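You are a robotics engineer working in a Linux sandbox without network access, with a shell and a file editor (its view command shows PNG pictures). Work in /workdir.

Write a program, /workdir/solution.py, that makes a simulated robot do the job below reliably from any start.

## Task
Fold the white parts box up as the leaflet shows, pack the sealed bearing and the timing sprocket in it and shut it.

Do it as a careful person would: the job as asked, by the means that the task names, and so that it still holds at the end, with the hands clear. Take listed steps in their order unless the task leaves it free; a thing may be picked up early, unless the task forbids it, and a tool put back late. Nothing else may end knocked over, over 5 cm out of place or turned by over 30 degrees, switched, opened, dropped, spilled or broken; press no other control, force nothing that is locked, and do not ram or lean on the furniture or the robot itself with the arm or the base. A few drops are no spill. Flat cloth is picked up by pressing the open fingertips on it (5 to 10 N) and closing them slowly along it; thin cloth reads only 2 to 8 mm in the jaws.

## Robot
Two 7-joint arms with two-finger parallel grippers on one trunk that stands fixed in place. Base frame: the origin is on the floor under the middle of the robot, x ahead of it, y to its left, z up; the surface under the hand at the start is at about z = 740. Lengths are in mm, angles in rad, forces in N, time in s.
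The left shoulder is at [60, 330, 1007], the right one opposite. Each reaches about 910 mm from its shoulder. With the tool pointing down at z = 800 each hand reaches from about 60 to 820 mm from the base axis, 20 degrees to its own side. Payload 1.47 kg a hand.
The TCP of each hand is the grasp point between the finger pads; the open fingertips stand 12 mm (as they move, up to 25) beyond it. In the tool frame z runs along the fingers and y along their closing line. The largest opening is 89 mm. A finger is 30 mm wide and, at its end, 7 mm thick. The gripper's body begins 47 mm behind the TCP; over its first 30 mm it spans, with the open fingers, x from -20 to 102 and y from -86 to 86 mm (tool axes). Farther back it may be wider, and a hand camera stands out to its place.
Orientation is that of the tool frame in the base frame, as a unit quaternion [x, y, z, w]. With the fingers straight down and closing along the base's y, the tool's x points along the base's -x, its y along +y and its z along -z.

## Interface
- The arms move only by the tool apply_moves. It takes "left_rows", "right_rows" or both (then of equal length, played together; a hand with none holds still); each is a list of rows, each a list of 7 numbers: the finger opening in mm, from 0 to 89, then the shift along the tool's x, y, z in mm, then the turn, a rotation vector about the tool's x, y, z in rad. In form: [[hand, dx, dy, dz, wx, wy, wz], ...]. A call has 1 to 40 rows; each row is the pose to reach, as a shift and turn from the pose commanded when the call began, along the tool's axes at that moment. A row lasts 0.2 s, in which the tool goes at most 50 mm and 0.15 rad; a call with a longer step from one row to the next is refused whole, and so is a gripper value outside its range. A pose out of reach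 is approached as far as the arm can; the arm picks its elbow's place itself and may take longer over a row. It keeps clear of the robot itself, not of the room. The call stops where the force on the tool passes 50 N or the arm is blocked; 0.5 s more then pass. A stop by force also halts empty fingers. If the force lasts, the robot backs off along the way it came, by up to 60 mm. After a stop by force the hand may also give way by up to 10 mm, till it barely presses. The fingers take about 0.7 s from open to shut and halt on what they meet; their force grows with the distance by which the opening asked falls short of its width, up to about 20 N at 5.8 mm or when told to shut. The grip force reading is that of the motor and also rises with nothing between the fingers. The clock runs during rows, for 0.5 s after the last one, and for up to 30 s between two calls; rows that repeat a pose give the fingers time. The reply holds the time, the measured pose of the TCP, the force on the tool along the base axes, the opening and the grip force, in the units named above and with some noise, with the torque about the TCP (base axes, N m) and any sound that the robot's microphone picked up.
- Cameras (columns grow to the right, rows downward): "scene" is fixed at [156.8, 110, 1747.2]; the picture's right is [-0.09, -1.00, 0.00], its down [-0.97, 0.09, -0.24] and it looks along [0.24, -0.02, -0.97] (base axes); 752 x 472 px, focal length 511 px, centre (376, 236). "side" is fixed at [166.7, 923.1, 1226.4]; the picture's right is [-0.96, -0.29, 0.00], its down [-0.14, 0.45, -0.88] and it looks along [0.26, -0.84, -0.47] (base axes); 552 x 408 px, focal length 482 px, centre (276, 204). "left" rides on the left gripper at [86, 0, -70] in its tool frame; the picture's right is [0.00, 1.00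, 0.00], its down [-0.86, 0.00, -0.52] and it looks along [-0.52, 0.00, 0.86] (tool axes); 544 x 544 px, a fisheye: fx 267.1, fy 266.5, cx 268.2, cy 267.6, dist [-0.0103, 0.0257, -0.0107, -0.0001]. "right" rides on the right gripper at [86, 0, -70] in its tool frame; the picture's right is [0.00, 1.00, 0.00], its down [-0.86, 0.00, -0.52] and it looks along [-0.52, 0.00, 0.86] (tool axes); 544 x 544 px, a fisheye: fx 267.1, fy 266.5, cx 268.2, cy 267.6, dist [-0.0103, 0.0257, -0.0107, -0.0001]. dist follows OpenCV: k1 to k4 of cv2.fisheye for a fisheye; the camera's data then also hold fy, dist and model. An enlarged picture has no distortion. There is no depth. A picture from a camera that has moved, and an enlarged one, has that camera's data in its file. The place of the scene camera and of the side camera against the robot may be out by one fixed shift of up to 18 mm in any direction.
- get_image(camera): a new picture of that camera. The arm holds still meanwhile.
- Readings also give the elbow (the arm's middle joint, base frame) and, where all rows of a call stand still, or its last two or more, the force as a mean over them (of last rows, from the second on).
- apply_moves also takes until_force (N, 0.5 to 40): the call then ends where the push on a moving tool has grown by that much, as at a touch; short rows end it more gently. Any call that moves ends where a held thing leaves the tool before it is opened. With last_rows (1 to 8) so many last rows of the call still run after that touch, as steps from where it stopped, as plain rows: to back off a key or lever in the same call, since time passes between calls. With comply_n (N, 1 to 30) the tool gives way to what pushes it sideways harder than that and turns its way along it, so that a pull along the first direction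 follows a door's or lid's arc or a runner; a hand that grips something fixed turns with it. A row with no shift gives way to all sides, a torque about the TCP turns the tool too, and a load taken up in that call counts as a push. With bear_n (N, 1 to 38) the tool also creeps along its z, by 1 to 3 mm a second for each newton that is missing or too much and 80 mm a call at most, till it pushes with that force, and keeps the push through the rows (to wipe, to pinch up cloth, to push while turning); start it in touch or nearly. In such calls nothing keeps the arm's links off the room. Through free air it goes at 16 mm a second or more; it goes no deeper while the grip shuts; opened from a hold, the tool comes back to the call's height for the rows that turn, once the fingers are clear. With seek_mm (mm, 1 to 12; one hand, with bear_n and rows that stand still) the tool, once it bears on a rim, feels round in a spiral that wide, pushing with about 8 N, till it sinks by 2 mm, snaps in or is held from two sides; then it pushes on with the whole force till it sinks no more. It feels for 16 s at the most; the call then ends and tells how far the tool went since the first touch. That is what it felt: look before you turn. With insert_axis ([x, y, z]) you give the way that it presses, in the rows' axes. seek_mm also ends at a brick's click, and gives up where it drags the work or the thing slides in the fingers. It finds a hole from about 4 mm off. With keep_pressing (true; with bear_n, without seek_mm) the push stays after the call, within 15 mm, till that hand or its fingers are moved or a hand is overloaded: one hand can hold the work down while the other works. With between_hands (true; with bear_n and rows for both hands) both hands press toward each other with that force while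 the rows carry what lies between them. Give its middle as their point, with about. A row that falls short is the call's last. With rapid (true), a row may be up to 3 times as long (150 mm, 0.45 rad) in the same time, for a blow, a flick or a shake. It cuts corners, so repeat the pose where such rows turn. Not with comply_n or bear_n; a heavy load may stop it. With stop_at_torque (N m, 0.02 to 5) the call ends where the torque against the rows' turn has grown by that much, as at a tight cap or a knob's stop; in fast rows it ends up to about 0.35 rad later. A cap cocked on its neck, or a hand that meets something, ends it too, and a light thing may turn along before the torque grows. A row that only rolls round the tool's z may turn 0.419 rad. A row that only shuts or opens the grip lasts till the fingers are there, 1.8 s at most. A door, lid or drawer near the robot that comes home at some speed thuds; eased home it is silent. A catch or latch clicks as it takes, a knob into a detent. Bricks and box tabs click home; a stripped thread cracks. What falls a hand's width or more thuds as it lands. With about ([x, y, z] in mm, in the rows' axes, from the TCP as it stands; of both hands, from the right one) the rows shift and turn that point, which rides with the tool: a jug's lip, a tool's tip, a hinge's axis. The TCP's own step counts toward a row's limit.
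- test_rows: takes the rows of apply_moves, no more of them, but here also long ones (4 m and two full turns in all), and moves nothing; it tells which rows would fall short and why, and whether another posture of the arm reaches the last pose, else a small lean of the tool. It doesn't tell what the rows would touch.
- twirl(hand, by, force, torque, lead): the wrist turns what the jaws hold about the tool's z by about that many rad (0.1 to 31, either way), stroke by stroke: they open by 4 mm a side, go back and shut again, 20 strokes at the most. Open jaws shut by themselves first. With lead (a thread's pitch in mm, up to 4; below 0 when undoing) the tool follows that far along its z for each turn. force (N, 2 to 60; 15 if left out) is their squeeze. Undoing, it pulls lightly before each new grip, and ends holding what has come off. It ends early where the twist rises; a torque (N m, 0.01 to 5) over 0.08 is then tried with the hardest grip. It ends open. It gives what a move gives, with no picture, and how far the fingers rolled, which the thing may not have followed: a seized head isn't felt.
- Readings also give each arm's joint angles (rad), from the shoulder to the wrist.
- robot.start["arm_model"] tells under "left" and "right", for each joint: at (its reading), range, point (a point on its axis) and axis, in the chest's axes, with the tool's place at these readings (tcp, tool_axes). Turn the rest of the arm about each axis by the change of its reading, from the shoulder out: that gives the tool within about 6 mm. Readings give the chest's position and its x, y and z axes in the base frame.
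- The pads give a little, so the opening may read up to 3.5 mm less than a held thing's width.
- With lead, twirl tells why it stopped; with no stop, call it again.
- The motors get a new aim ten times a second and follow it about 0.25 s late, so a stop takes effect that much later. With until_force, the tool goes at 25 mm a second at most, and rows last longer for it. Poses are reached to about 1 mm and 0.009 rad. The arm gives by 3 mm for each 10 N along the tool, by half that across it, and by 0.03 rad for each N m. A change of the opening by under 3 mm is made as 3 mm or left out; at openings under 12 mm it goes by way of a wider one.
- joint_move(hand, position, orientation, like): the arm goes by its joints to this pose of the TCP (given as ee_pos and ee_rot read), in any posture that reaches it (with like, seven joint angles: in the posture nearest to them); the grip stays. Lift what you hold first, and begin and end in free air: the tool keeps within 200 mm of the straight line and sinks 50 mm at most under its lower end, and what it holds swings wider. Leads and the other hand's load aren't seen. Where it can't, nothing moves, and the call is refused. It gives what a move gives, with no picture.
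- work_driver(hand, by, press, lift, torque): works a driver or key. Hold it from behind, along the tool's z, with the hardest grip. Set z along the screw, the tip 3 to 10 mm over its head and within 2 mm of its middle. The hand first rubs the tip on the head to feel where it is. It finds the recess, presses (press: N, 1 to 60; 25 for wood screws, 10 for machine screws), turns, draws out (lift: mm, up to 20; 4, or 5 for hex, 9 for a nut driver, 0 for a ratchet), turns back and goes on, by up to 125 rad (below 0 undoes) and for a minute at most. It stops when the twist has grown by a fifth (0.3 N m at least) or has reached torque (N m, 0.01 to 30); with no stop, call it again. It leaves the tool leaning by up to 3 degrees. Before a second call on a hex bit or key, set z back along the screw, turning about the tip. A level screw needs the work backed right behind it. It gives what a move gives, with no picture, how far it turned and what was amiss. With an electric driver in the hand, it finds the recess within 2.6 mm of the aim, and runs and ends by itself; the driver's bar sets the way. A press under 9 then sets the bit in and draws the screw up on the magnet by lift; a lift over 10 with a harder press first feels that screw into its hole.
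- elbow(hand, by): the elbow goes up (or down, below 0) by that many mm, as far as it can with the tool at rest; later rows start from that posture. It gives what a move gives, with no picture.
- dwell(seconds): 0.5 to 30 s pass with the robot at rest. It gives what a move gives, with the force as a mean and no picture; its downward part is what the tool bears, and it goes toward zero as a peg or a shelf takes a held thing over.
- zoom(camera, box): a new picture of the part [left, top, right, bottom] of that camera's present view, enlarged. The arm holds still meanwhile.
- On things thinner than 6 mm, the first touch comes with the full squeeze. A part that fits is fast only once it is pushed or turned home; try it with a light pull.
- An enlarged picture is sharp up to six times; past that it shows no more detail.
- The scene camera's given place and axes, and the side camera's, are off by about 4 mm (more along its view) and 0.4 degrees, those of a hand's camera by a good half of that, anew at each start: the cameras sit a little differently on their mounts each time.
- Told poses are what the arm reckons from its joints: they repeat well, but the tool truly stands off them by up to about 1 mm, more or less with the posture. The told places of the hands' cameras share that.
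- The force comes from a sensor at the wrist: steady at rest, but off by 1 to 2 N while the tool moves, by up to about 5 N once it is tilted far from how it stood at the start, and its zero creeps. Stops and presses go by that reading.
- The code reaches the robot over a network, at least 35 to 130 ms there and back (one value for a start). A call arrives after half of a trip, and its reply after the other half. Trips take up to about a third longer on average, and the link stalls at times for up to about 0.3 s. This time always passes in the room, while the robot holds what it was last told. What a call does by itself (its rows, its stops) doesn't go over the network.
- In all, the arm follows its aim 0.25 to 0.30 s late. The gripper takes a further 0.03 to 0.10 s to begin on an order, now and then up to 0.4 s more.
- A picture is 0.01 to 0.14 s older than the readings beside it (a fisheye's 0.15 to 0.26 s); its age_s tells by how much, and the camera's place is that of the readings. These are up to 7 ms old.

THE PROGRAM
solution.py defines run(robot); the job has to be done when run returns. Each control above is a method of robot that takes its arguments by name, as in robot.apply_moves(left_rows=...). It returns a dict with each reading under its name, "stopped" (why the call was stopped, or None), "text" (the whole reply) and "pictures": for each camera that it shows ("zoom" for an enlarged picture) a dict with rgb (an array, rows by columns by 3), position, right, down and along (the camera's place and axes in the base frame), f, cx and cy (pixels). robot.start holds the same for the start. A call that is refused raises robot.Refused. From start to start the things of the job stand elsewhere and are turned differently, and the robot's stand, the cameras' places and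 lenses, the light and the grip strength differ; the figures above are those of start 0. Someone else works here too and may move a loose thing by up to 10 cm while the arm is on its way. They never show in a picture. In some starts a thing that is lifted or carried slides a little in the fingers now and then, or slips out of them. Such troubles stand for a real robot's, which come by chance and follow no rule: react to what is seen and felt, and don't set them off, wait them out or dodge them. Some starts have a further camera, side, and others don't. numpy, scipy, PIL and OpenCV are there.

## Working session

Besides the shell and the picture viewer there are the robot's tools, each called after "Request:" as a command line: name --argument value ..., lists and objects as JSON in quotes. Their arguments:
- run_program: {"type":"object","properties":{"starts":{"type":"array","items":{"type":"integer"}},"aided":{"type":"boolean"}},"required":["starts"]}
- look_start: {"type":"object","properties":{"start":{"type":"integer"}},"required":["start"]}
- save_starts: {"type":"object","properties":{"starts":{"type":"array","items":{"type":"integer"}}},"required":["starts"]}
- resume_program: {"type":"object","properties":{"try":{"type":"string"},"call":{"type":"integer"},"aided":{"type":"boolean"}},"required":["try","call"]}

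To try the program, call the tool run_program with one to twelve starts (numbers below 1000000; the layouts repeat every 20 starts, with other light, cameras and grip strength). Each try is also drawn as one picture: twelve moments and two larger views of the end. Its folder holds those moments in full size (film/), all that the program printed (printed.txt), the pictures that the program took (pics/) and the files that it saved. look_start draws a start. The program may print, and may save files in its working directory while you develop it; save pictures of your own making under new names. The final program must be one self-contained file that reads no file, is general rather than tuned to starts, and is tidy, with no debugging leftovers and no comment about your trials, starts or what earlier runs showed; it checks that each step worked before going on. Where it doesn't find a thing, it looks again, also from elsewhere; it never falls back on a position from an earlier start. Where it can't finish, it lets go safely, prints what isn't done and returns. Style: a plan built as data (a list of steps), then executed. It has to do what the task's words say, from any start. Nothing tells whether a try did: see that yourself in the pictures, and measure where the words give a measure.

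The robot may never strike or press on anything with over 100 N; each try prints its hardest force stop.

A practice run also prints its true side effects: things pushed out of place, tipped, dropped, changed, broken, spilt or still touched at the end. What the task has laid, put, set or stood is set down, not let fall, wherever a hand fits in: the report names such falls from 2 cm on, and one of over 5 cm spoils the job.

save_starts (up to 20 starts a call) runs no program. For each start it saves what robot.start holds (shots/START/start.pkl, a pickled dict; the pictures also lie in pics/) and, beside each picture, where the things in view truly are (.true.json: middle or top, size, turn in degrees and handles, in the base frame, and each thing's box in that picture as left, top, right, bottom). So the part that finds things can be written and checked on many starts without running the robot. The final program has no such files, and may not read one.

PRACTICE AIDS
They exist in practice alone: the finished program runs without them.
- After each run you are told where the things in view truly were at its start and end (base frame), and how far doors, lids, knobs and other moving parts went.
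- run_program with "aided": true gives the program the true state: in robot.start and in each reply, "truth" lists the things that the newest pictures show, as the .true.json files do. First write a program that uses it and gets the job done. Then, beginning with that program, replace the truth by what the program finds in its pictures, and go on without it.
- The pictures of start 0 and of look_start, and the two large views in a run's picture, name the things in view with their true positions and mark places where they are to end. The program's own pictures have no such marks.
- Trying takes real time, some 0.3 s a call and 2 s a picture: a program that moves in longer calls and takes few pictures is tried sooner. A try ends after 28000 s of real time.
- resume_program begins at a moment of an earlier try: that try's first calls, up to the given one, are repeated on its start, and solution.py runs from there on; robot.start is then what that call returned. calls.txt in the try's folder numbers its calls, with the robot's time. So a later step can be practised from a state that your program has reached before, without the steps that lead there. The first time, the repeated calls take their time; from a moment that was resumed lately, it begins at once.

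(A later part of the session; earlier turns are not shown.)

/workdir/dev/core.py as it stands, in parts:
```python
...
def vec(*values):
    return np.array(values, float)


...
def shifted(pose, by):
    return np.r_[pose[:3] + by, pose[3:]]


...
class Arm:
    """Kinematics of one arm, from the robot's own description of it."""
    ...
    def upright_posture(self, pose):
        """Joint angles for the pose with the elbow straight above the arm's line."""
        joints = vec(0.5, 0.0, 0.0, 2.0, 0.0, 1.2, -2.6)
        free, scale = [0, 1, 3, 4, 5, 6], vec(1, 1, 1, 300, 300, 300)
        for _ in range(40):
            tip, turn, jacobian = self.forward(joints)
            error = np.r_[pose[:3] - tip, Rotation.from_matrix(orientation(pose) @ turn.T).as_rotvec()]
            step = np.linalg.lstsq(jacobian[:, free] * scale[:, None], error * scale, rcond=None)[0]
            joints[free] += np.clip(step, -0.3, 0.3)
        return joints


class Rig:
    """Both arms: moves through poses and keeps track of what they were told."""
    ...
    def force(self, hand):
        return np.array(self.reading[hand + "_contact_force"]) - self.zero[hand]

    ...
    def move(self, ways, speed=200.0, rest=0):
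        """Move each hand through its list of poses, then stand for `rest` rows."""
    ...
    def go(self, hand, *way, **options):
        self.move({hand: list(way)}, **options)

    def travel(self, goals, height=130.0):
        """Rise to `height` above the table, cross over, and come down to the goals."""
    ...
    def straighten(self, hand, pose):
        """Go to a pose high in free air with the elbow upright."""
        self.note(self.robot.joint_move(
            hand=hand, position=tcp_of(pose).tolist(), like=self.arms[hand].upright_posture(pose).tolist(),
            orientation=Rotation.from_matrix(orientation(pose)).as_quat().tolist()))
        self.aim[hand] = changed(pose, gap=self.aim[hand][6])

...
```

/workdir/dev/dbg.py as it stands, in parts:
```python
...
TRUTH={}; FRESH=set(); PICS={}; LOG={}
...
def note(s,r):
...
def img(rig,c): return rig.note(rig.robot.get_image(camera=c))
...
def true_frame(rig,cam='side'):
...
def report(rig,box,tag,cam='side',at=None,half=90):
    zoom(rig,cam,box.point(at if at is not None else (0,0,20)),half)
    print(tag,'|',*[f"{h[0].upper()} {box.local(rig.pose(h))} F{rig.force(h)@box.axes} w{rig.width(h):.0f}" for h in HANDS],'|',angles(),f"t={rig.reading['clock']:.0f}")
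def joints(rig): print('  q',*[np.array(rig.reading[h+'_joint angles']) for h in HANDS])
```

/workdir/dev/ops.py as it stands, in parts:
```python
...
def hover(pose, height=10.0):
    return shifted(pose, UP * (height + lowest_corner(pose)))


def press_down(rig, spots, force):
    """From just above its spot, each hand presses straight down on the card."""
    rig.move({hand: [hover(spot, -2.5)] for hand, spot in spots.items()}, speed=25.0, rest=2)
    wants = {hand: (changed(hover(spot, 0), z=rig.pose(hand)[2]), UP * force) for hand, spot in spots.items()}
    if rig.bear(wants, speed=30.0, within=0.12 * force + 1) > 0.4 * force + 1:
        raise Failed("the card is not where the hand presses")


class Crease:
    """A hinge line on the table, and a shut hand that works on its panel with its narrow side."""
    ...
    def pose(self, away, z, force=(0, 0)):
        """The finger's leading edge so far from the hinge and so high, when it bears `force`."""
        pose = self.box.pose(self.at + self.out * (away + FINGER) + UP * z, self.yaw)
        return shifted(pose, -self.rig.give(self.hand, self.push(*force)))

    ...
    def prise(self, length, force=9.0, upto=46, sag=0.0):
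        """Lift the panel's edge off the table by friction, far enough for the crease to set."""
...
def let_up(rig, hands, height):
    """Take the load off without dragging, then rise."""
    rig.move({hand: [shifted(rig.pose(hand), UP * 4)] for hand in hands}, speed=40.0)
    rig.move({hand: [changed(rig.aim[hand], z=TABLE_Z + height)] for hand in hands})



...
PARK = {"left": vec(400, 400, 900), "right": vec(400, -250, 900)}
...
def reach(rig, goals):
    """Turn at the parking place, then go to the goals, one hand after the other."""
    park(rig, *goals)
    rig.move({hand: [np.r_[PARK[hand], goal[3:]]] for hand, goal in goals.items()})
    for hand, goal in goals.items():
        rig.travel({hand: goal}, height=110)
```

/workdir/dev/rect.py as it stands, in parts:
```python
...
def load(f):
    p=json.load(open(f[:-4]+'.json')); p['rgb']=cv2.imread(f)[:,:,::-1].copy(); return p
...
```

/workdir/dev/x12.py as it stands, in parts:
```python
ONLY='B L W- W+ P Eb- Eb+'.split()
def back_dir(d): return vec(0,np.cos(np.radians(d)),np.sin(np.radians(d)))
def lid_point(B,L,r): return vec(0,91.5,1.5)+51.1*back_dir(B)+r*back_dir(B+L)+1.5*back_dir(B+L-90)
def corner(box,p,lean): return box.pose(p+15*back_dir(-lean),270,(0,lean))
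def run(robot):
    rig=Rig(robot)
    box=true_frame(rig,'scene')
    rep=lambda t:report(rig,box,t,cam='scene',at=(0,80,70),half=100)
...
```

Request:
resume_program --try "035_start7" --call 338 --aided true

```text
start 7: the program crashed; ended at 579 s after 29 calls; force stops 1, the hardest at 56 N; side effects: parts carton roll is still touched; parts carton lid is still touched; parts carton flap is still touched; picture: runs/037_start7/film.png
truly, at the start (base frame, mm): white parts box middle [490.0, 57.0, 741.0], turned 1.0 degrees; sealed bearing middle [323.0, -253.0, 749.0], turned -153.0 degrees; white parts box inside top [489.0, 59.0, 743.0], turned 1.0 degrees; timing sprocket middle [423.0, -283.0, 750.0], turned 103.0 degrees; white parts box back wall middle [487.0, 174.0, 741.0], turned to -0.0 degrees (shut 90.0, open 0.0); white parts box left side middle [377.0, 54.0, 741.0], turned to 0.0 degrees (shut 90.0, open 0.0); white parts box left back ear middle [375.0, 171.0, 741.0], turned to 0.0 degrees (shut 90.0, open 0.0); white parts box right side middle [602.0, 60.0, 741.0], turned to 0.0 degrees (shut 90.0, open 0.0); white parts box right back ear middle [598.0, 176.0, 741.0], turned to 0.0 degrees (shut 90.0, open 0.0); white parts box front wall middle [493.0, -60.0, 741.0], turned to -0.0 degrees (shut 90.0, open 0.0); white parts box lid middle [484.0, 286.0, 741.0], turned to 0.0 degrees (shut 90.0, open 0.0); white parts box left front ear middle [381.0, -64.0, 741.0], turned to -0.0 degrees (shut 90.0, open 0.0); white parts box left lid wing middle [382.0, 287.0, 741.0], turned to 0.0 degrees (shut 90.0, open 0.0); white parts box wall top middle [493.0, -89.0, 741.0], turned to -0.0 degrees (shut 90.0, open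 0.0); white parts box right front ear middle [605.0, -58.0, 741.0], turned to -0.0 degrees (shut 90.0, open 0.0); white parts box right lid wing middle [585.0, 292.0, 741.0], turned to 0.0 degrees (shut 90.0, open 0.0)
truly, at the end (base frame, mm): white parts box middle [450.0, -3.0, 741.0], turned 0.0 degrees; sealed bearing middle [323.0, -253.0, 749.0], turned -153.0 degrees; white parts box inside top [450.0, -2.0, 743.0], turned 0.0 degrees; timing sprocket middle [423.0, -283.0, 750.0], turned 103.0 degrees; white parts box lid middle [450.0, 174.0, 821.0], turned to 66.8 degrees (shut 90.0, open 0.0); white parts box wall top middle [450.0, -91.0, 793.0], turned to 87.2 degrees (shut 90.0, open 0.0); white parts box front wall middle [450.0, -95.0, 767.0], turned to 90.1 degrees (shut 90.0, open 0.0); white parts box inner wall middle [450.0, -88.0, 768.0], turned to 92.0 degrees (shut 90.0, open 0.0); white parts box lid flap middle [450.0, 186.0, 900.0], turned to 115.3 degrees (shut 90.0, open 0.0); white parts box right lid wing middle [531.0, 157.0, 832.0], turned to 91.9 degrees (shut 90.0, open 0.0); white parts box left lid wing middle [368.0, 156.0, 832.0], turned to 91.3 degrees (shut 90.0, open 0.0); white parts box back wall middle [450.0, 114.0, 741.0], turned to -0.0 degrees (shut 90.0, open 0.0); white parts box right back ear middle [508.0, 85.0, 767.0], turned to 89.3 degrees (shut 90.0, open 0.0); white parts box left back ear middle [391.0, 85.0, 767.0], turned to 90.1 degrees (shut 90.0, open 0.0); white parts box left side middle [363.0, -3.0, 767.0], turned to 89.1 degrees (shut 90.0, open 0.0); white parts box right side middle [537.0, -3.0, 767.0], turned to 89.1 degrees (shut 90.0, open 0.0)
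truly, parts that move: white parts box back wall turns from 90 (shut) to 0 (open) degrees: -0 at the start, -1.9 to 11.1 on the way, -0 at the end; white parts box left side turns from 90 (shut) to 0 (open) degrees: 0 at the start, 0 to 89.1 on the way, 89.1 at the end; white parts box left back ear turns from 90 (shut) to 0 (open) degrees: 0 at the start, 0 to 90.2 on the way, 90.1 at the end; white parts box right side turns from 90 (shut) to 0 (open) degrees: 0 at the start, 0 to 89.1 on the way, 89.1 at the end; white parts box right back ear turns from 90 (shut) to 0 (open) degrees: 0 at the start, 0 to 89.3 on the way, 89.3 at the end; white parts box front wall turns from 90 (shut) to 0 (open) degrees: -0 at the start, -0 to 90.5 on the way, 90.1 at the end; white parts box lid turns from 90 (shut) to 0 (open) degrees: 0 at the start, -0.8 to 81.5 on the way, 66.8 at the end; white parts box left front ear turns from 90 (shut) to 0 (open) degrees: -0 at the start, -0 to -0 on the way, -0 at the end
  bite1 [173.9   0.5] [2.4 3.2] 0.5
  bite2 [173.4   0.6] [4.7 2.2]
  lift [157.9  75.5] [5.9 1.4]
prised | L [ -1.4 315.5  75.5] F[0.2 5.9 1.4] w0 R [  -2.2 -106.    50.2] F[ 1.2  1.6 18.9] w0 | Eb-=90 Eb+=89 B=9 L=13 W-=91 W+=92 P=93 box[447.0, 5.0, 741.0],1.0,t0 t=571
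95 | L [ -1.3 143.7 154.1] F[-0.1  0.8  0. ] w0 R [  -2.8 -108.    50.6] F[-0.3 -3.4 22.9] w0 | Eb-=90 Eb+=89 B=11 L=82 W-=91 W+=92 P=93 box[448.0, 0.0, 742.0],1.0,t0 t=575
  q [ 0.2 -0.1  0.2  2.3  0.   0.9  2. ] [ 2.3 -0.4 -1.9  2.4 -0.3  0.5  2.2]
lean | L [ -1.1 183.8 140.7] F[0.3 0.4 0.7] w0 R [  -2.8 -108.    50.6] F[-0.2 -3.2 22.9] w0 | Eb-=90 Eb+=89 B=7 L=70 W-=91 W+=92 P=93 box[448.0, 0.0, 741.0],1.0,t0 t=577
  MSG stops so far: 1, the hardest at 56 N
  MSG stopped in row 10 (left hand): the force on the tool passed its limit at 56 N (the readings are from after the stop); the commanded pose is now the measured one
  FAIL left [452.  179.6 793.5 270.8  -2.7  30.2   0. ] [-0.7  4.   6.8] [ 0.2  0.1 -0.   2.5  0.9  0.6  1. ]
  FAIL right [ 448.8 -100.9  792.1 -269.    -0.5  -15.8    0. ] [ 0.4 -0.9  4.8] [ 2.3 -0.4 -1.9  2.4 -0.3  0.5  2.2]
Traceback (most recent call last):
  File "solution.py", line 431, in run
    rig.go('left',corner(box,lid_point(0,80,18),28),speed=80,rest=2); rep('low'); joints(rig)
    ~~~~~~^^^^^^^^^^^^^^^^^^^^^^^^^^^^^^^^^^^^^^^^^^^^^^^^^^^^^^^^^^
  File "solution.py", line 180, in go
    self.move({hand: list(way)}, **options)
    ~~~~~~~~~^^^^^^^^^^^^^^^^^^^^^^^^^^^^^^
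  File "solution.py", line 166, in move
    self.check(reply, parts)
    ~~~~~~~~~~^^^^^^^^^^^^^^
  File "solution.py", line 254, in check
    try: _check(s,r,hands)
         ~~~~~~^^^^^^^^^^^
  File "solution.py", line 177, in check
    raise Failed(f"a move was cut short ({reply['stopped'] or 'out of reach'})")
<run_path>.Failed: a move was cut short (stopped in row 10 (left hand): the force on the tool passed its limit at 56 N (the readings are from after the stop); the commanded pose is now the measured one)
```

```bash
cd /workdir/dev; python3 - <<'EOF'
s=open('ops.py').read()
s=s.replace("""    rig.move({hand: [np.r_[PARK[hand], goal[3:]]] for hand, goal in goals.items()})
""","""    rig.move({hand: [np.r_[PARK[hand], goal[3], 0, 0, goal[6]]] for hand, goal in goals.items()})
    for hand in goals:
        if abs(rig.reading[hand + "_joint angles"][2]) > 0.5:
            rig.straighten(hand, rig.aim[hand])
""")
s+='''

def back_dir(d): return vec(0,np.cos(np.radians(d)),np.sin(np.radians(d)))
def lid_point(B,L,r): return vec(0,91.5,1.5)+51.1*back_dir(B)+r*back_dir(B+L)+1.5*back_dir(B+L-90)
def corner(box,p,lean): return box.pose(p+15*back_dir(-lean),270,(0,lean))
'''
open('ops.py','w').write(s)
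s=open('core.py').read()
s=s.replace("""        joints = vec(0.5, 0.0, 0.0, 2.0, 0.0, 1.2, -2.6)
""","""        joints = vec(0.5, 0.0, 0.0, 2.0, 0.0, 1.2, -2.6)
""")
open('core.py','w').write(s)
EOF
python3 - <<'EOF'
import pickle,sys,numpy as np
sys.path.insert(0,'/workdir/dev')
exec(open('/workdir/dev/core.py').read())
st=pickle.load(open('/workdir/shots/7/start.pkl','rb'))
np.set_printoptions(precision=2,suppress=True)
for h,y,yaws in (('left',400,(0,90,180,270)),('right',-250,(0,-90,-180,-270))):
    a=Arm(st,h); print(h,st['arm_model'][h]['range'])
    for yaw in yaws: print(yaw,a.upright_posture(vec(400,y,900,yaw,0,0,0)))
EOF
```

```text
left [[-3.05433, 3.05433], [-2.02458, 2.05949], [-3.05433, 3.05433], [-0.05236, 3.15905], [-3.05433, 3.05433], [-1.65806, 3.10669], [-3.05433, 3.05433]]
0 [-0.2  -0.37  0.    2.53 -0.    0.97 -3.34]
90 [-0.2  -0.37  0.    2.53 -0.    0.97 -1.77]
180 [-0.2  -0.37  0.    2.53 -0.    0.97 -0.2 ]
270 [-0.2  -0.37  0.    2.53 -0.    0.97 -4.92]
right [[-3.05433, 3.05433], [-2.02458, 2.05949], [-3.05433, 3.05433], [-0.05236, 3.15905], [-3.05433, 3.05433], [-1.65806, 3.10669], [-3.05433, 3.05433]]
0 [ 0.23 -0.36  0.    2.53 -0.    0.97 -2.91]
-90 [ 0.23 -0.36  0.    2.53 -0.    0.97 -1.34]
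-180 [ 0.23 -0.36  0.    2.53 -0.    0.97  0.23]
-270 [ 0.23 -0.36  0.    2.53 -0.    0.97 -4.48]
```

```bash
cd /workdir/dev; python3 - <<'EOF'
s=open('core.py').read()
s=s.replace("joints = vec(0.5, 0.0, 0.0, 2.0, 0.0, 1.2, -2.6)","joints = vec(0.2, 0.0, 0.0, 2.0, 0.0, 1.2, np.radians(abs(pose[3])) - 2.9)")
open('core.py','w').write(s)
EOF
cat > x12.py <<'EOF'
ONLY='B L W- W+ P Eb- Eb+'.split()
def run(robot):
    rig=Rig(robot)
    box=true_frame(rig,'scene')
    rep=lambda t:report(rig,box,t,cam='scene',at=(0,80,70),half=100)
    spot=box.pose((0,10,3),-270,(0,-10))
    def pinch(B,gap,pull=0):
        return box.pose(vec(0,91.5,1.5)+(222.5+pull)*back_dir(B)+20*back_dir(B+92),180,(0,-B*.5),gap)
    reach(rig,{'right':hover(spot),'left':pinch(0,30)}); joints(rig)
    press_down(rig,{'right':spot},26)
    rig.go('left',pinch(0,0),rest=4); rep('pinch')
    for B in (20,40,60):
        rig.go('left',*[pinch(b,0,3) for b in np.arange(B-15,B+1,5)],speed=80,rest=2); rep(B)
    joints(rig)
    rig.go('left',*[pinch(b,0,0) for b in np.arange(55,29,-5)],speed=80,rest=2); rep('back')
    rig.go('left',pinch(30,30),rest=4); rig.go('left',shifted(rig.aim['left'],60*back_dir(110))); rep('free')
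    let_up(rig,['right'],100); rep('free')
EOF
./mk -r 35 338 core.py dbg.py ops.py x12.py
```

```text
/workdir/runs/035_start7 call 338 534.2 state 534.1
```

Request:
resume_program --try "035_start7" --call 338 --aided true

```text
start 7: the program ran to its end; ended at 575 s after 28 calls; force stops 0; side effects: none; picture: runs/038_start7/film.png
truly, at the start (base frame, mm): white parts box middle [490.0, 57.0, 741.0], turned 1.0 degrees; sealed bearing middle [323.0, -253.0, 749.0], turned -153.0 degrees; white parts box inside top [489.0, 59.0, 743.0], turned 1.0 degrees; timing sprocket middle [423.0, -283.0, 750.0], turned 103.0 degrees; white parts box back wall middle [487.0, 174.0, 741.0], turned to -0.0 degrees (shut 90.0, open 0.0); white parts box left side middle [377.0, 54.0, 741.0], turned to 0.0 degrees (shut 90.0, open 0.0); white parts box left back ear middle [375.0, 171.0, 741.0], turned to 0.0 degrees (shut 90.0, open 0.0); white parts box right side middle [602.0, 60.0, 741.0], turned to 0.0 degrees (shut 90.0, open 0.0); white parts box right back ear middle [598.0, 176.0, 741.0], turned to 0.0 degrees (shut 90.0, open 0.0); white parts box front wall middle [493.0, -60.0, 741.0], turned to -0.0 degrees (shut 90.0, open 0.0); white parts box lid middle [484.0, 286.0, 741.0], turned to 0.0 degrees (shut 90.0, open 0.0); white parts box left front ear middle [381.0, -64.0, 741.0], turned to -0.0 degrees (shut 90.0, open 0.0); white parts box left lid wing middle [382.0, 287.0, 741.0], turned to 0.0 degrees (shut 90.0, open 0.0); white parts box wall top middle [493.0, -89.0, 741.0], turned to -0.0 degrees (shut 90.0, open 0.0); white parts box right front ear middle [605.0, -58.0, 741.0], turned to -0.0 degrees (shut 90.0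, open 0.0); white parts box right lid wing middle [585.0, 292.0, 741.0], turned to 0.0 degrees (shut 90.0, open 0.0)
truly, at the end (base frame, mm): white parts box middle [447.0, 6.0, 741.0], turned 1.0 degrees; sealed bearing middle [323.0, -253.0, 749.0], turned -153.0 degrees; white parts box inside top [447.0, 7.0, 743.0], turned 1.0 degrees; timing sprocket middle [423.0, -283.0, 750.0], turned 103.0 degrees; white parts box wall top middle [449.0, -83.0, 793.0], turned to 87.1 degrees (shut 90.0, open 0.0); white parts box right side middle [534.0, 7.0, 767.0], turned to 89.0 degrees (shut 90.0, open 0.0); white parts box left side middle [360.0, 4.0, 767.0], turned to 89.0 degrees (shut 90.0, open 0.0); white parts box inner wall middle [448.0, -79.0, 768.0], turned to 92.0 degrees (shut 90.0, open 0.0); white parts box lid flap middle [443.0, 309.0, 826.0], turned to 74.8 degrees (shut 90.0, open 0.0); white parts box front wall middle [449.0, -86.0, 767.0], turned to 89.4 degrees (shut 90.0, open 0.0); white parts box left back ear middle [387.0, 93.0, 767.0], turned to 90.2 degrees (shut 90.0, open 0.0); white parts box right back ear middle [504.0, 95.0, 767.0], turned to 89.3 degrees (shut 90.0, open 0.0); white parts box back wall middle [445.0, 123.0, 744.0], turned to 6.1 degrees (shut 90.0, open 0.0); white parts box lid middle [444.0, 230.0, 776.0], turned to 13.5 degrees (shut 90.0, open 0.0); white parts box left lid wing middle [362.0, 225.0, 796.0], turned to 91.3 degrees (shut 90.0, open 0.0); white parts box right lid wing middle [525.0, 227.0, 796.0], turned to 92.0 degrees (shut 90.0, open 0.0)
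truly, parts that move: white parts box back wall turns from 90 (shut) to 0 (open) degrees: -0 at the start, -0 to 29.7 on the way, 6.1 at the end; white parts box left side turns from 90 (shut) to 0 (open) degrees: 0 at the start, 0 to 89 on the way, 89 at the end; white parts box left back ear turns from 90 (shut) to 0 (open) degrees: 0 at the start, 0 to 90.2 on the way, 90.2 at the end; white parts box right side turns from 90 (shut) to 0 (open) degrees: 0 at the start, 0 to 89 on the way, 89 at the end; white parts box right back ear turns from 90 (shut) to 0 (open) degrees: 0 at the start, 0 to 89.3 on the way, 89.3 at the end; white parts box front wall turns from 90 (shut) to 0 (open) degrees: -0 at the start, -0 to 89.4 on the way, 89.4 at the end; white parts box lid turns from 90 (shut) to 0 (open) degrees: 0 at the start, 0 to 39.6 on the way, 13.5 at the end; white parts box left front ear turns from 90 (shut) to 0 (open) degrees: -0 at the start, -0 to 89.6 on the way, 89.6 at the end
  q [ 0.3  0.1 -0.3  2.6  0.1  0.5  0. ] [0.5 0.4 0.2 2.2 0.1 0.5 2.1]
pinch | L [ -1.9 314.8  20.5] F[-0.1  2.5  0.3] w3 R [0.2 9.8 4.9] F[ 3.5  2.9 22.3] w0 | Eb-=90 Eb+=89 W-=91 W+=92 P=90 box[448.0, 7.0, 741.0],1.0,t0 t=558
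20 | L [ -1.9 297.   96.5] F[-1.2  2.2 -0.3] w3 R [0.2 9.7 4.9] F[ 3.5  2.8 22.2] w0 | Eb-=90 Eb+=89 B=12 L=11 W-=91 W+=92 P=78 box[448.0, 7.0, 741.0],1.0,t0 t=560
40 | L [ -2.  251.2 160.3] F[-2.5  2.  -0.6] w3 R [0.2 9.7 4.9] F[ 3.6  2.8 22.3] w0 | Eb-=90 Eb+=89 B=17 L=30 W-=91 W+?92 P=64 box[448.0, 7.0, 741.0],1.0,t0 t=563
60 | L [ -1.8 186.2 205. ] F[-1.3  1.3 -1. ] w3 R [0.2 9.7 4.9] F[ 3.5  2.6 22.4] w0 | Eb-=90 Eb+=89 B=30 L=40 W-=91 W+?92 P=51 box[448.0, 7.0, 741.0],1.0,t0 t=566
  q [ 0.6  0.   0.   2.  -0.4  1.4  0.8] [0.5 0.4 0.2 2.2 0.1 0.4 2.1]
back | L [ -1.5 274.9 129.1] F[-2.4  3.2  1.2] w3 R [0.2 9.6 4.9] F[ 3.6  2.5 22.4] w0 | Eb-=90 Eb+=89 B=7 L=30 W-=91 W+=92 P=69 box[448.0, 6.0, 741.0],1.0,t0 t=569
free | L [ -2.1 253.3 185.4] F[ 0.2 -0.  -0.4] w30 R [0.2 9.6 4.9] F[ 3.3  2.4 22.7] w0 | Eb-=90 Eb+=89 B=6 L=14 W-=91 W+=92 P=75 box[448.0, 6.0, 741.0],1.0,t0 t=573
free | L [ -1.6 253.3 184.9] F[ 0.4 -0.  -0.4] w30 R [  0.4   9.1 100.4] F[ 0.3 -0.2 -0.3] w0 | Eb-=90 Eb+=89 B=6 L=14 W-=91 W+=92 P=75 box[447.0, 6.0, 741.0],1.0,t0 t=575
```

```bash
cd /workdir; grep -n "over" runs/020_start7/printed.txt | cut -c1-250; grep -n zoom runs/020_start7/calls.txt | tr '\n' ';'
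```

```text
15:  over [-27.5  30.8] [3.5 4.2]
16:over | L [ 0.5 35.8 10. ] F[ 4.3 -2.2 22. ] w0 R [-71.6 -24.7  30.8] F[-3.5  0.3  4.2] w0 | S-=136 Ef-=-2 Eb-=-2 box[461.0, 7.0, 741.0],1.0,t0 t=86
24:  over [-27.9  29.3] [4.7 5. ]
25:over | L [-2.9 36.4 10. ] F[-1.  -0.2 25.7] w0 R [ 72.  -24.1  29.3] F[ 4.7 -0.5  5. ] w0 | S-=71 S+=136 Ef-=-1 Ef+=-3 Eb-=-1 Eb+=-3 box[458.0, 8.0, 741.0],1.0,t0 t=128
10:10 16.4 s zoom;32:32 55.5 s zoom;44:44 77.9 s zoom;46:46 80.0 s zoom;48:48 86.2 s zoom;51:51 90.1 s zoom;67:67 120.3 s zoom;69:69 122.3 s zoom;71:71 128.6 s zoom;74:74 131.6 s zoom;76:76 133.8 s zoom;
```

```bash
cd /workdir/dev; cat > x13.py <<'EOF'
import time
ONLY=['S-']
def run(robot):
    rig=Rig(robot)
    box=true_frame(rig)
    over=rig.aim['right'].copy()
    out=[shifted(over,vec(-10,0,12)),shifted(over,vec(-28,0,16)),shifted(over,vec(-75,0,10))]
    def rep(t): img(rig,'side'); print(t,TRUTH['left side']['now'],rig.force('right'),rig.reading['clock'],round(time.time()-t0))
    t0=time.time()
    for hold in (0,3,10,30,90):
        if hold: rig.go('right',*out[::-1],over,speed=80,rest=2)
        rep('over')
        for i in range(max(1,hold//30)*(hold>0)): rig.note(robot.dwell(seconds=min(hold,30)))
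        rep('held %d'%hold)
        rig.go('right',*out,speed=80,rest=2); rep('rest')
    rig.note(robot.dwell(seconds=30)); rep('later')
EOF
./mk -r 20 48 core.py dbg.py ops.py x13.py
```

```text
/workdir/runs/020_start7 call 48 86.2 state 86.2
```

Request:
resume_program --try "020_start7" --call 48 --aided true

```text
start 7: the program ran to its end; ended at 275 s after 33 calls; force stops 0; side effects: parts carton is still touched; picture: runs/039_start7/film.png
truly, at the start (base frame, mm): white parts box middle [490.0, 57.0, 741.0], turned 1.0 degrees; sealed bearing middle [323.0, -253.0, 749.0], turned -153.0 degrees; white parts box inside top [489.0, 59.0, 743.0], turned 1.0 degrees; timing sprocket middle [423.0, -283.0, 750.0], turned 103.0 degrees; white parts box back wall middle [487.0, 174.0, 741.0], turned to -0.0 degrees (shut 90.0, open 0.0); white parts box left side middle [377.0, 54.0, 741.0], turned to 0.0 degrees (shut 90.0, open 0.0); white parts box left back ear middle [375.0, 171.0, 741.0], turned to 0.0 degrees (shut 90.0, open 0.0); white parts box right side middle [602.0, 60.0, 741.0], turned to 0.0 degrees (shut 90.0, open 0.0); white parts box right back ear middle [598.0, 176.0, 741.0], turned to 0.0 degrees (shut 90.0, open 0.0); white parts box front wall middle [493.0, -60.0, 741.0], turned to -0.0 degrees (shut 90.0, open 0.0); white parts box lid middle [484.0, 286.0, 741.0], turned to 0.0 degrees (shut 90.0, open 0.0); white parts box left front ear middle [381.0, -64.0, 741.0], turned to -0.0 degrees (shut 90.0, open 0.0); white parts box left lid wing middle [382.0, 287.0, 741.0], turned to 0.0 degrees (shut 90.0, open 0.0); white parts box wall top middle [493.0, -89.0, 741.0], turned to -0.0 degrees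 (shut 90.0, open 0.0); white parts box right front ear middle [605.0, -58.0, 741.0], turned to -0.0 degrees (shut 90.0, open 0.0); white parts box right lid wing middle [585.0, 292.0, 741.0], turned to 0.0 degrees (shut 90.0, open 0.0)
truly, at the end (base frame, mm): white parts box middle [461.0, 8.0, 741.0], turned 2.0 degrees; sealed bearing middle [323.0, -253.0, 749.0], turned -153.0 degrees; white parts box inside top [461.0, 9.0, 743.0], turned 2.0 degrees; timing sprocket middle [423.0, -283.0, 750.0], turned 103.0 degrees; white parts box left side middle [371.0, 5.0, 767.0], turned to 82.2 degrees (shut 90.0, open 0.0); white parts box back wall middle [457.0, 125.0, 741.0], turned to 0.0 degrees (shut 90.0, open 0.0); white parts box left back ear middle [367.0, 122.0, 767.0], turned to -0.7 degrees (shut 90.0, open 0.0); white parts box left front ear middle [374.0, -112.0, 767.0], turned to -0.7 degrees (shut 90.0, open 0.0); white parts box right side middle [573.0, 11.0, 742.0], turned to 0.0 degrees (shut 90.0, open 0.0); white parts box right back ear middle [569.0, 127.0, 742.0], turned to 0.0 degrees (shut 90.0, open 0.0); white parts box front wall middle [464.0, -110.0, 741.0], turned to -0.0 degrees (shut 90.0, open 0.0); white parts box lid middle [454.0, 237.0, 741.0], turned to -0.0 degrees (shut 90.0, open 0.0); white parts box wall top middle [465.0, -138.0, 741.0], turned to 0.0 degrees (shut 90.0, open 0.0); white parts box right front ear middle [576.0, -107.0, 742.0], turned to -0.0 degrees (shut 90.0, open 0.0); white parts box left lid wing middle [352.0, 237.0, 742.0], turned to 0.0 degrees (shut 90.0, open 0.0); white parts box right lid wing middle [556.0, 243.0, 742.0], turned to 0.1 degrees (shut 90.0, open 0.0)
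truly, parts that move: white parts box back wall turns from 90 (shut) to 0 (open) degrees: -0 at the start, -0 to -0 on the way, 0 at the end; white parts box left side turns from 90 (shut) to 0 (open) degrees: 0 at the start, 0 to 138 on the way, 82.2 at the end; white parts box left back ear turns from 90 (shut) to 0 (open) degrees: 0 at the start, -7 to 0 on the way, -0.7 at the end; white parts box right side turns from 90 (shut) to 0 (open) degrees: 0 at the start, 0 to 0 on the way, 0 at the end; white parts box right back ear turns from 90 (shut) to 0 (open) degrees: 0 at the start, 0 to 0 on the way, 0 at the end; white parts box front wall turns from 90 (shut) to 0 (open) degrees: -0 at the start, -0 to -0 on the way, -0 at the end; white parts box lid turns from 90 (shut) to 0 (open) degrees: 0 at the start, 0 to 0 on the way, -0 at the end; white parts box left front ear turns from 90 (shut) to 0 (open) degrees: -0 at the start, -7.1 to -0 on the way, -0.7 at the end
over 135.7 [-3.5  0.3  4.2] 86.2 1
held 0 135.8 [-3.5  0.3  4.2] 86.2 1
rest 70.4 [ 0.5 -0.1  0. ] 88.6 6
over 137.1 [-2.9  0.9  4.9] 91.1 13
held 3 137.3 [-2.7  1.1  4.7] 94.7 20
rest 79.4 [ 0.3  0.  -0.2] 96.9 25
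over 137.6 [-2.8 -0.4  5.7] 99.3 30
held 10 137.9 [-2.5 -0.3  5.4] 110.1 46
rest 82.1 [ 0.4 -0.2 -0.3] 112.3 51
over 137.3 [-2.6 -1.7  5.4] 114.8 56
held 30 137.5 [-2.4 -1.4  5.2] 145.3 103
rest 82.1 [ 0.2 -0.1 -0.2] 147.6 107
over 137.8 [-3.  -0.5  5.4] 150.0 112
held 90 138.0 [-2.3 -0.3  5. ] 241.7 259
rest 82.2 [ 0.7 -0.3 -0.4] 244.1 264
later 82.2 [ 0.7 -0.3 -0.5] 274.7 312
```

```bash
cd /workdir/dev; cat >> ops.py <<'EOF'
def edge(box,p,lean): return box.pose(p+4.6*back_dir(-lean),180,(0,lean))
EOF
cat > x12.py <<'EOF'
ONLY='B L W- W+ P Eb- Eb+'.split()
def run(robot):
    rig=Rig(robot)
    box=true_frame(rig,'scene')
    rep=lambda t:report(rig,box,t,cam='scene',at=(0,80,70),half=100)
    spot=box.pose((0,0,3),-180,(0,-10))
    c=Crease(rig,box,'left',270,(0,142.6),(0,1))
    reach(rig,{'right':hover(spot),'left':c.pose(181,8)})
    press_down(rig,{'right':spot},26)
    _,floor,ok=c.prise(174.5,force=4,upto=25,sag=0)
    def up(d): a=np.radians(d); return c.pose(174*np.cos(a)+1.5,174*np.sin(a)-18)
    rig.go('left',*[up(d) for d in range(30,91,5)],speed=80)
    rig.go('left',edge(box,lid_point(0,88,155),50),speed=80,rest=2); rep('lean'); joints(rig)
    rig.go('left',edge(box,lid_point(0,88,60),50),edge(box,lid_point(0,80,15),50),speed=80,rest=2); rep('low'); joints(rig)
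    def p1(b): return edge(box,lid_point(b,80-b*.4,14),50)
    for B in (20,40,60):
        rig.go('left',*map(p1,np.arange(B-15,B+1,5)),speed=30,rest=2); rep(B)
    rig.note(robot.dwell(seconds=4))
    rig.go('left',*map(p1,(50,40,30,20)),speed=50,rest=2); rep('back')
    let_up(rig,['right'],100)
    rig.travel({'right':box.pose((0,-109,41),-270,(0,-15))},height=100); rep('stop')
    def p2(b,l,r): return edge(box,lid_point(b,l,r),50-b*.25)
    for a in ((40,55,22),(60,55,22),(75,55,22),(90,55,22),(90,62,60),(90,70,100),(90,78,130),(90,84,140),(90,90,140)):
        rig.go('left',p2(*a),speed=40,rest=2); rep(a)
        if rig.force('left')[2]>12: break
EOF
./mk -r 35 338 core.py dbg.py ops.py x12.py
```

```text
/workdir/runs/035_start7 call 338 534.2 state 534.1
```

Request:
resume_program --try "035_start7" --call 338 --aided true

```text
start 7: the program crashed; ended at 609 s after 42 calls; force stops 1, the hardest at 50 N; side effects: parts carton roll is still touched; parts carton lid is still touched; picture: runs/040_start7/film.png
truly, at the start (base frame, mm): white parts box middle [490.0, 57.0, 741.0], turned 1.0 degrees; sealed bearing middle [323.0, -253.0, 749.0], turned -153.0 degrees; white parts box inside top [489.0, 59.0, 743.0], turned 1.0 degrees; timing sprocket middle [423.0, -283.0, 750.0], turned 103.0 degrees; white parts box back wall middle [487.0, 174.0, 741.0], turned to -0.0 degrees (shut 90.0, open 0.0); white parts box left side middle [377.0, 54.0, 741.0], turned to 0.0 degrees (shut 90.0, open 0.0); white parts box left back ear middle [375.0, 171.0, 741.0], turned to 0.0 degrees (shut 90.0, open 0.0); white parts box right side middle [602.0, 60.0, 741.0], turned to 0.0 degrees (shut 90.0, open 0.0); white parts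 box right back ear middle [598.0, 176.0, 741.0], turned to 0.0 degrees (shut 90.0, open 0.0); white parts box front wall middle [493.0, -60.0, 741.0], turned to -0.0 degrees (shut 90.0, open 0.0); white parts box lid middle [484.0, 286.0, 741.0], turned to 0.0 degrees (shut 90.0, open 0.0); white parts box left front ear middle [381.0, -64.0, 741.0], turned to -0.0 degrees (shut 90.0, open 0.0); white parts box left lid wing middle [382.0, 287.0, 741.0], turned to 0.0 degrees (shut 90.0, open 0.0); white parts box wall top middle [493.0, -89.0, 741.0], turned to -0.0 degrees (shut 90.0, open 0.0); white parts box right front ear middle [605.0, -58.0, 741.0], turned to -0.0 degrees (shut 90.0, open 0.0); white parts box right lid wing middle [585.0, 292.0, 741.0], turned to 0.0 degrees (shut 90.0, open 0.0)
truly, at the end (base frame, mm): white parts box middle [446.0, -3.0, 741.0], turned 1.0 degrees; sealed bearing middle [323.0, -253.0, 749.0], turned -153.0 degrees; white parts box inside top [446.0, -1.0, 743.0], turned 1.0 degrees; timing sprocket middle [423.0, -283.0, 750.0], turned 103.0 degrees; white parts box wall top middle [447.0, -91.0, 793.0], turned to 87.1 degrees (shut 90.0, open 0.0); white parts box front wall middle [448.0, -95.0, 767.0], turned to 89.5 degrees (shut 90.0, open 0.0); white parts box inner wall middle [447.0, -88.0, 768.0], turned to 92.1 degrees (shut 90.0, open 0.0); white parts box lid middle [443.0, 162.0, 843.0], turned to 50.1 degrees (shut 90.0, open 0.0); white parts box back wall middle [444.0, 113.0, 751.0], turned to 22.1 degrees (shut 90.0, open 0.0); white parts box right back ear middle [503.0, 86.0, 767.0], turned to 90.1 degrees (shut 90.0, open 0.0); white parts box left back ear middle [386.0, 84.0, 767.0], turned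 to 90.2 degrees (shut 90.0, open 0.0); white parts box right lid wing middle [525.0, 146.0, 853.0], turned to 91.7 degrees (shut 90.0, open 0.0); white parts box left lid wing middle [362.0, 143.0, 853.0], turned to 91.1 degrees (shut 90.0, open 0.0); white parts box right side middle [533.0, -1.0, 767.0], turned to 89.1 degrees (shut 90.0, open 0.0); white parts box left side middle [359.0, -4.0, 767.0], turned to 89.1 degrees (shut 90.0, open 0.0); white parts box lid flap middle [443.0, 168.0, 931.0], turned to 93.1 degrees (shut 90.0, open 0.0)
truly, parts that move: white parts box back wall turns from 90 (shut) to 0 (open) degrees: -0 at the start, -0.1 to 42.9 on the way, 22.1 at the end; white parts box left side turns from 90 (shut) to 0 (open) degrees: 0 at the start, 0 to 89.1 on the way, 89.1 at the end; white parts box left back ear turns from 90 (shut) to 0 (open) degrees: 0 at the start, 0 to 90.3 on the way, 90.2 at the end; white parts box right side turns from 90 (shut) to 0 (open) degrees: 0 at the start, 0 to 89.1 on the way, 89.1 at the end; white parts box right back ear turns from 90 (shut) to 0 (open) degrees: 0 at the start, 0 to 90.2 on the way, 90.1 at the end; white parts box front wall turns from 90 (shut) to 0 (open) degrees: -0 at the start, -0 to 89.5 on the way, 89.5 at the end; white parts box lid turns from 90 (shut) to 0 (open) degrees: 0 at the start, 0 to 89.3 on the way, 50.1 at the end; white parts box left front ear turns from 90 (shut) to 0 (open) degrees: -0 at the start, -0 to -0 on the way, -0 at the end
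-1.6 150.2  10.9] F[ 0.8 -0.1  1.1] w0 R [-1.1 -3.7  2.7] F[-0.2 -4.5 26. ] w0 | Eb-=90 Eb+=89 B=3 L=70 W-=91 W+=92 P=93 box[447.0, 1.0, 741.0],1.0,t0 t=590
  q [ 0.3  0.4 -0.3  2.4  1.4  1.  -1.1] [0.5 0.4 0.2 2.2 0.1 0.4 0.5]
20 | L [ -1.4 144.2  27.8] F[ 1.3  1.5 -0.1] w0 R [-1.1 -3.7  2.7] F[-0.2 -4.6 26.1] w0 | Eb-=90 Eb+=89 B=13 L=69 W-=91 W+=92 P=93 box[447.0, 1.0, 741.0],1.0,t0 t=592
40 | L [ -1.9 132.7  43.8] F[1.3 2.5 0. ] w0 R [-1.1 -3.7  2.7] F[-0.2 -4.5 26.1] w0 | Eb-=90 Eb+=89 B=26 L=72 W-=91 W+=92 P=93 box[447.0, 1.0, 741.0],1.0,t0 t=594
60 | L [ -2.  117.   54.9] F[-0.6  4.2  1.9] w0 R [-1.1 -3.7  2.7] F[-0.2 -4.8 26.1] w0 | Eb-=90 Eb+=90 B=43 L=73 W-=91 W+=92 P=93 box[447.0, 1.0, 741.0],1.0,t0 t=595
back | L [ -1.9 143.7  28.4] F[ 0.8 -0.4  0.9] w0 R [-1.  -3.7  2.7] F[ 0.  -4.3 26. ] w0 | Eb-=90 Eb+=90 B=22 L=52 W-=91 W+=92 P=93 box[447.0, 1.0, 741.0],1.0,t0 t=602
  MSG stops so far: 1, the hardest at 50 N
  MSG stopped in row 4 (right hand): the force on the tool passed its limit at 50 N (the readings are from after the stop); the commanded pose is now the measured one
  FAIL left [443.9 151.2 768.4 181.   -0.8  49.8   0. ] [ 0.6 -0.3  0.7] [ 0.3  0.3 -0.3  2.4  1.3  1.  -1. ]
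  FAIL right [ 450.6 -101.2  792.  -268.9    0.5  -15.3    0. ] [-0.7 -0.8  2.1] [0.4 0.1 0.1 2.4 0.5 0.5 1.6]
Traceback (most recent call last):
  File "solution.py", line 444, in run
    rig.travel({'right':box.pose((0,-109,41),-270,(0,-15))},height=100); rep('stop')
    ~~~~~~~~~~^^^^^^^^^^^^^^^^^^^^^^^^^^^^^^^^^^^^^^^^^^^^^^^^^^^^^^^^^
  File "solution.py", line 190, in travel
    self.move({hand: [goal] for hand, goal in goals.items()}, speed=150.0, rest=2)
    ~~~~~~~~~^^^^^^^^^^^^^^^^^^^^^^^^^^^^^^^^^^^^^^^^^^^^^^^^^^^^^^^^^^^^^^^^^^^^^
  File "solution.py", line 166, in move
    self.check(reply, parts)
    ~~~~~~~~~~^^^^^^^^^^^^^^
  File "solution.py", line 254, in check
    try: _check(s,r,hands)
         ~~~~~~^^^^^^^^^^^
  File "solution.py", line 177, in check
    raise Failed(f"a move was cut short ({reply['stopped'] or 'out of reach'})")
<run_path>.Failed: a move was cut short (stopped in row 4 (right hand): the force on the tool passed its limit at 50 N (the readings are from after the stop); the commanded pose is now the measured one)
```

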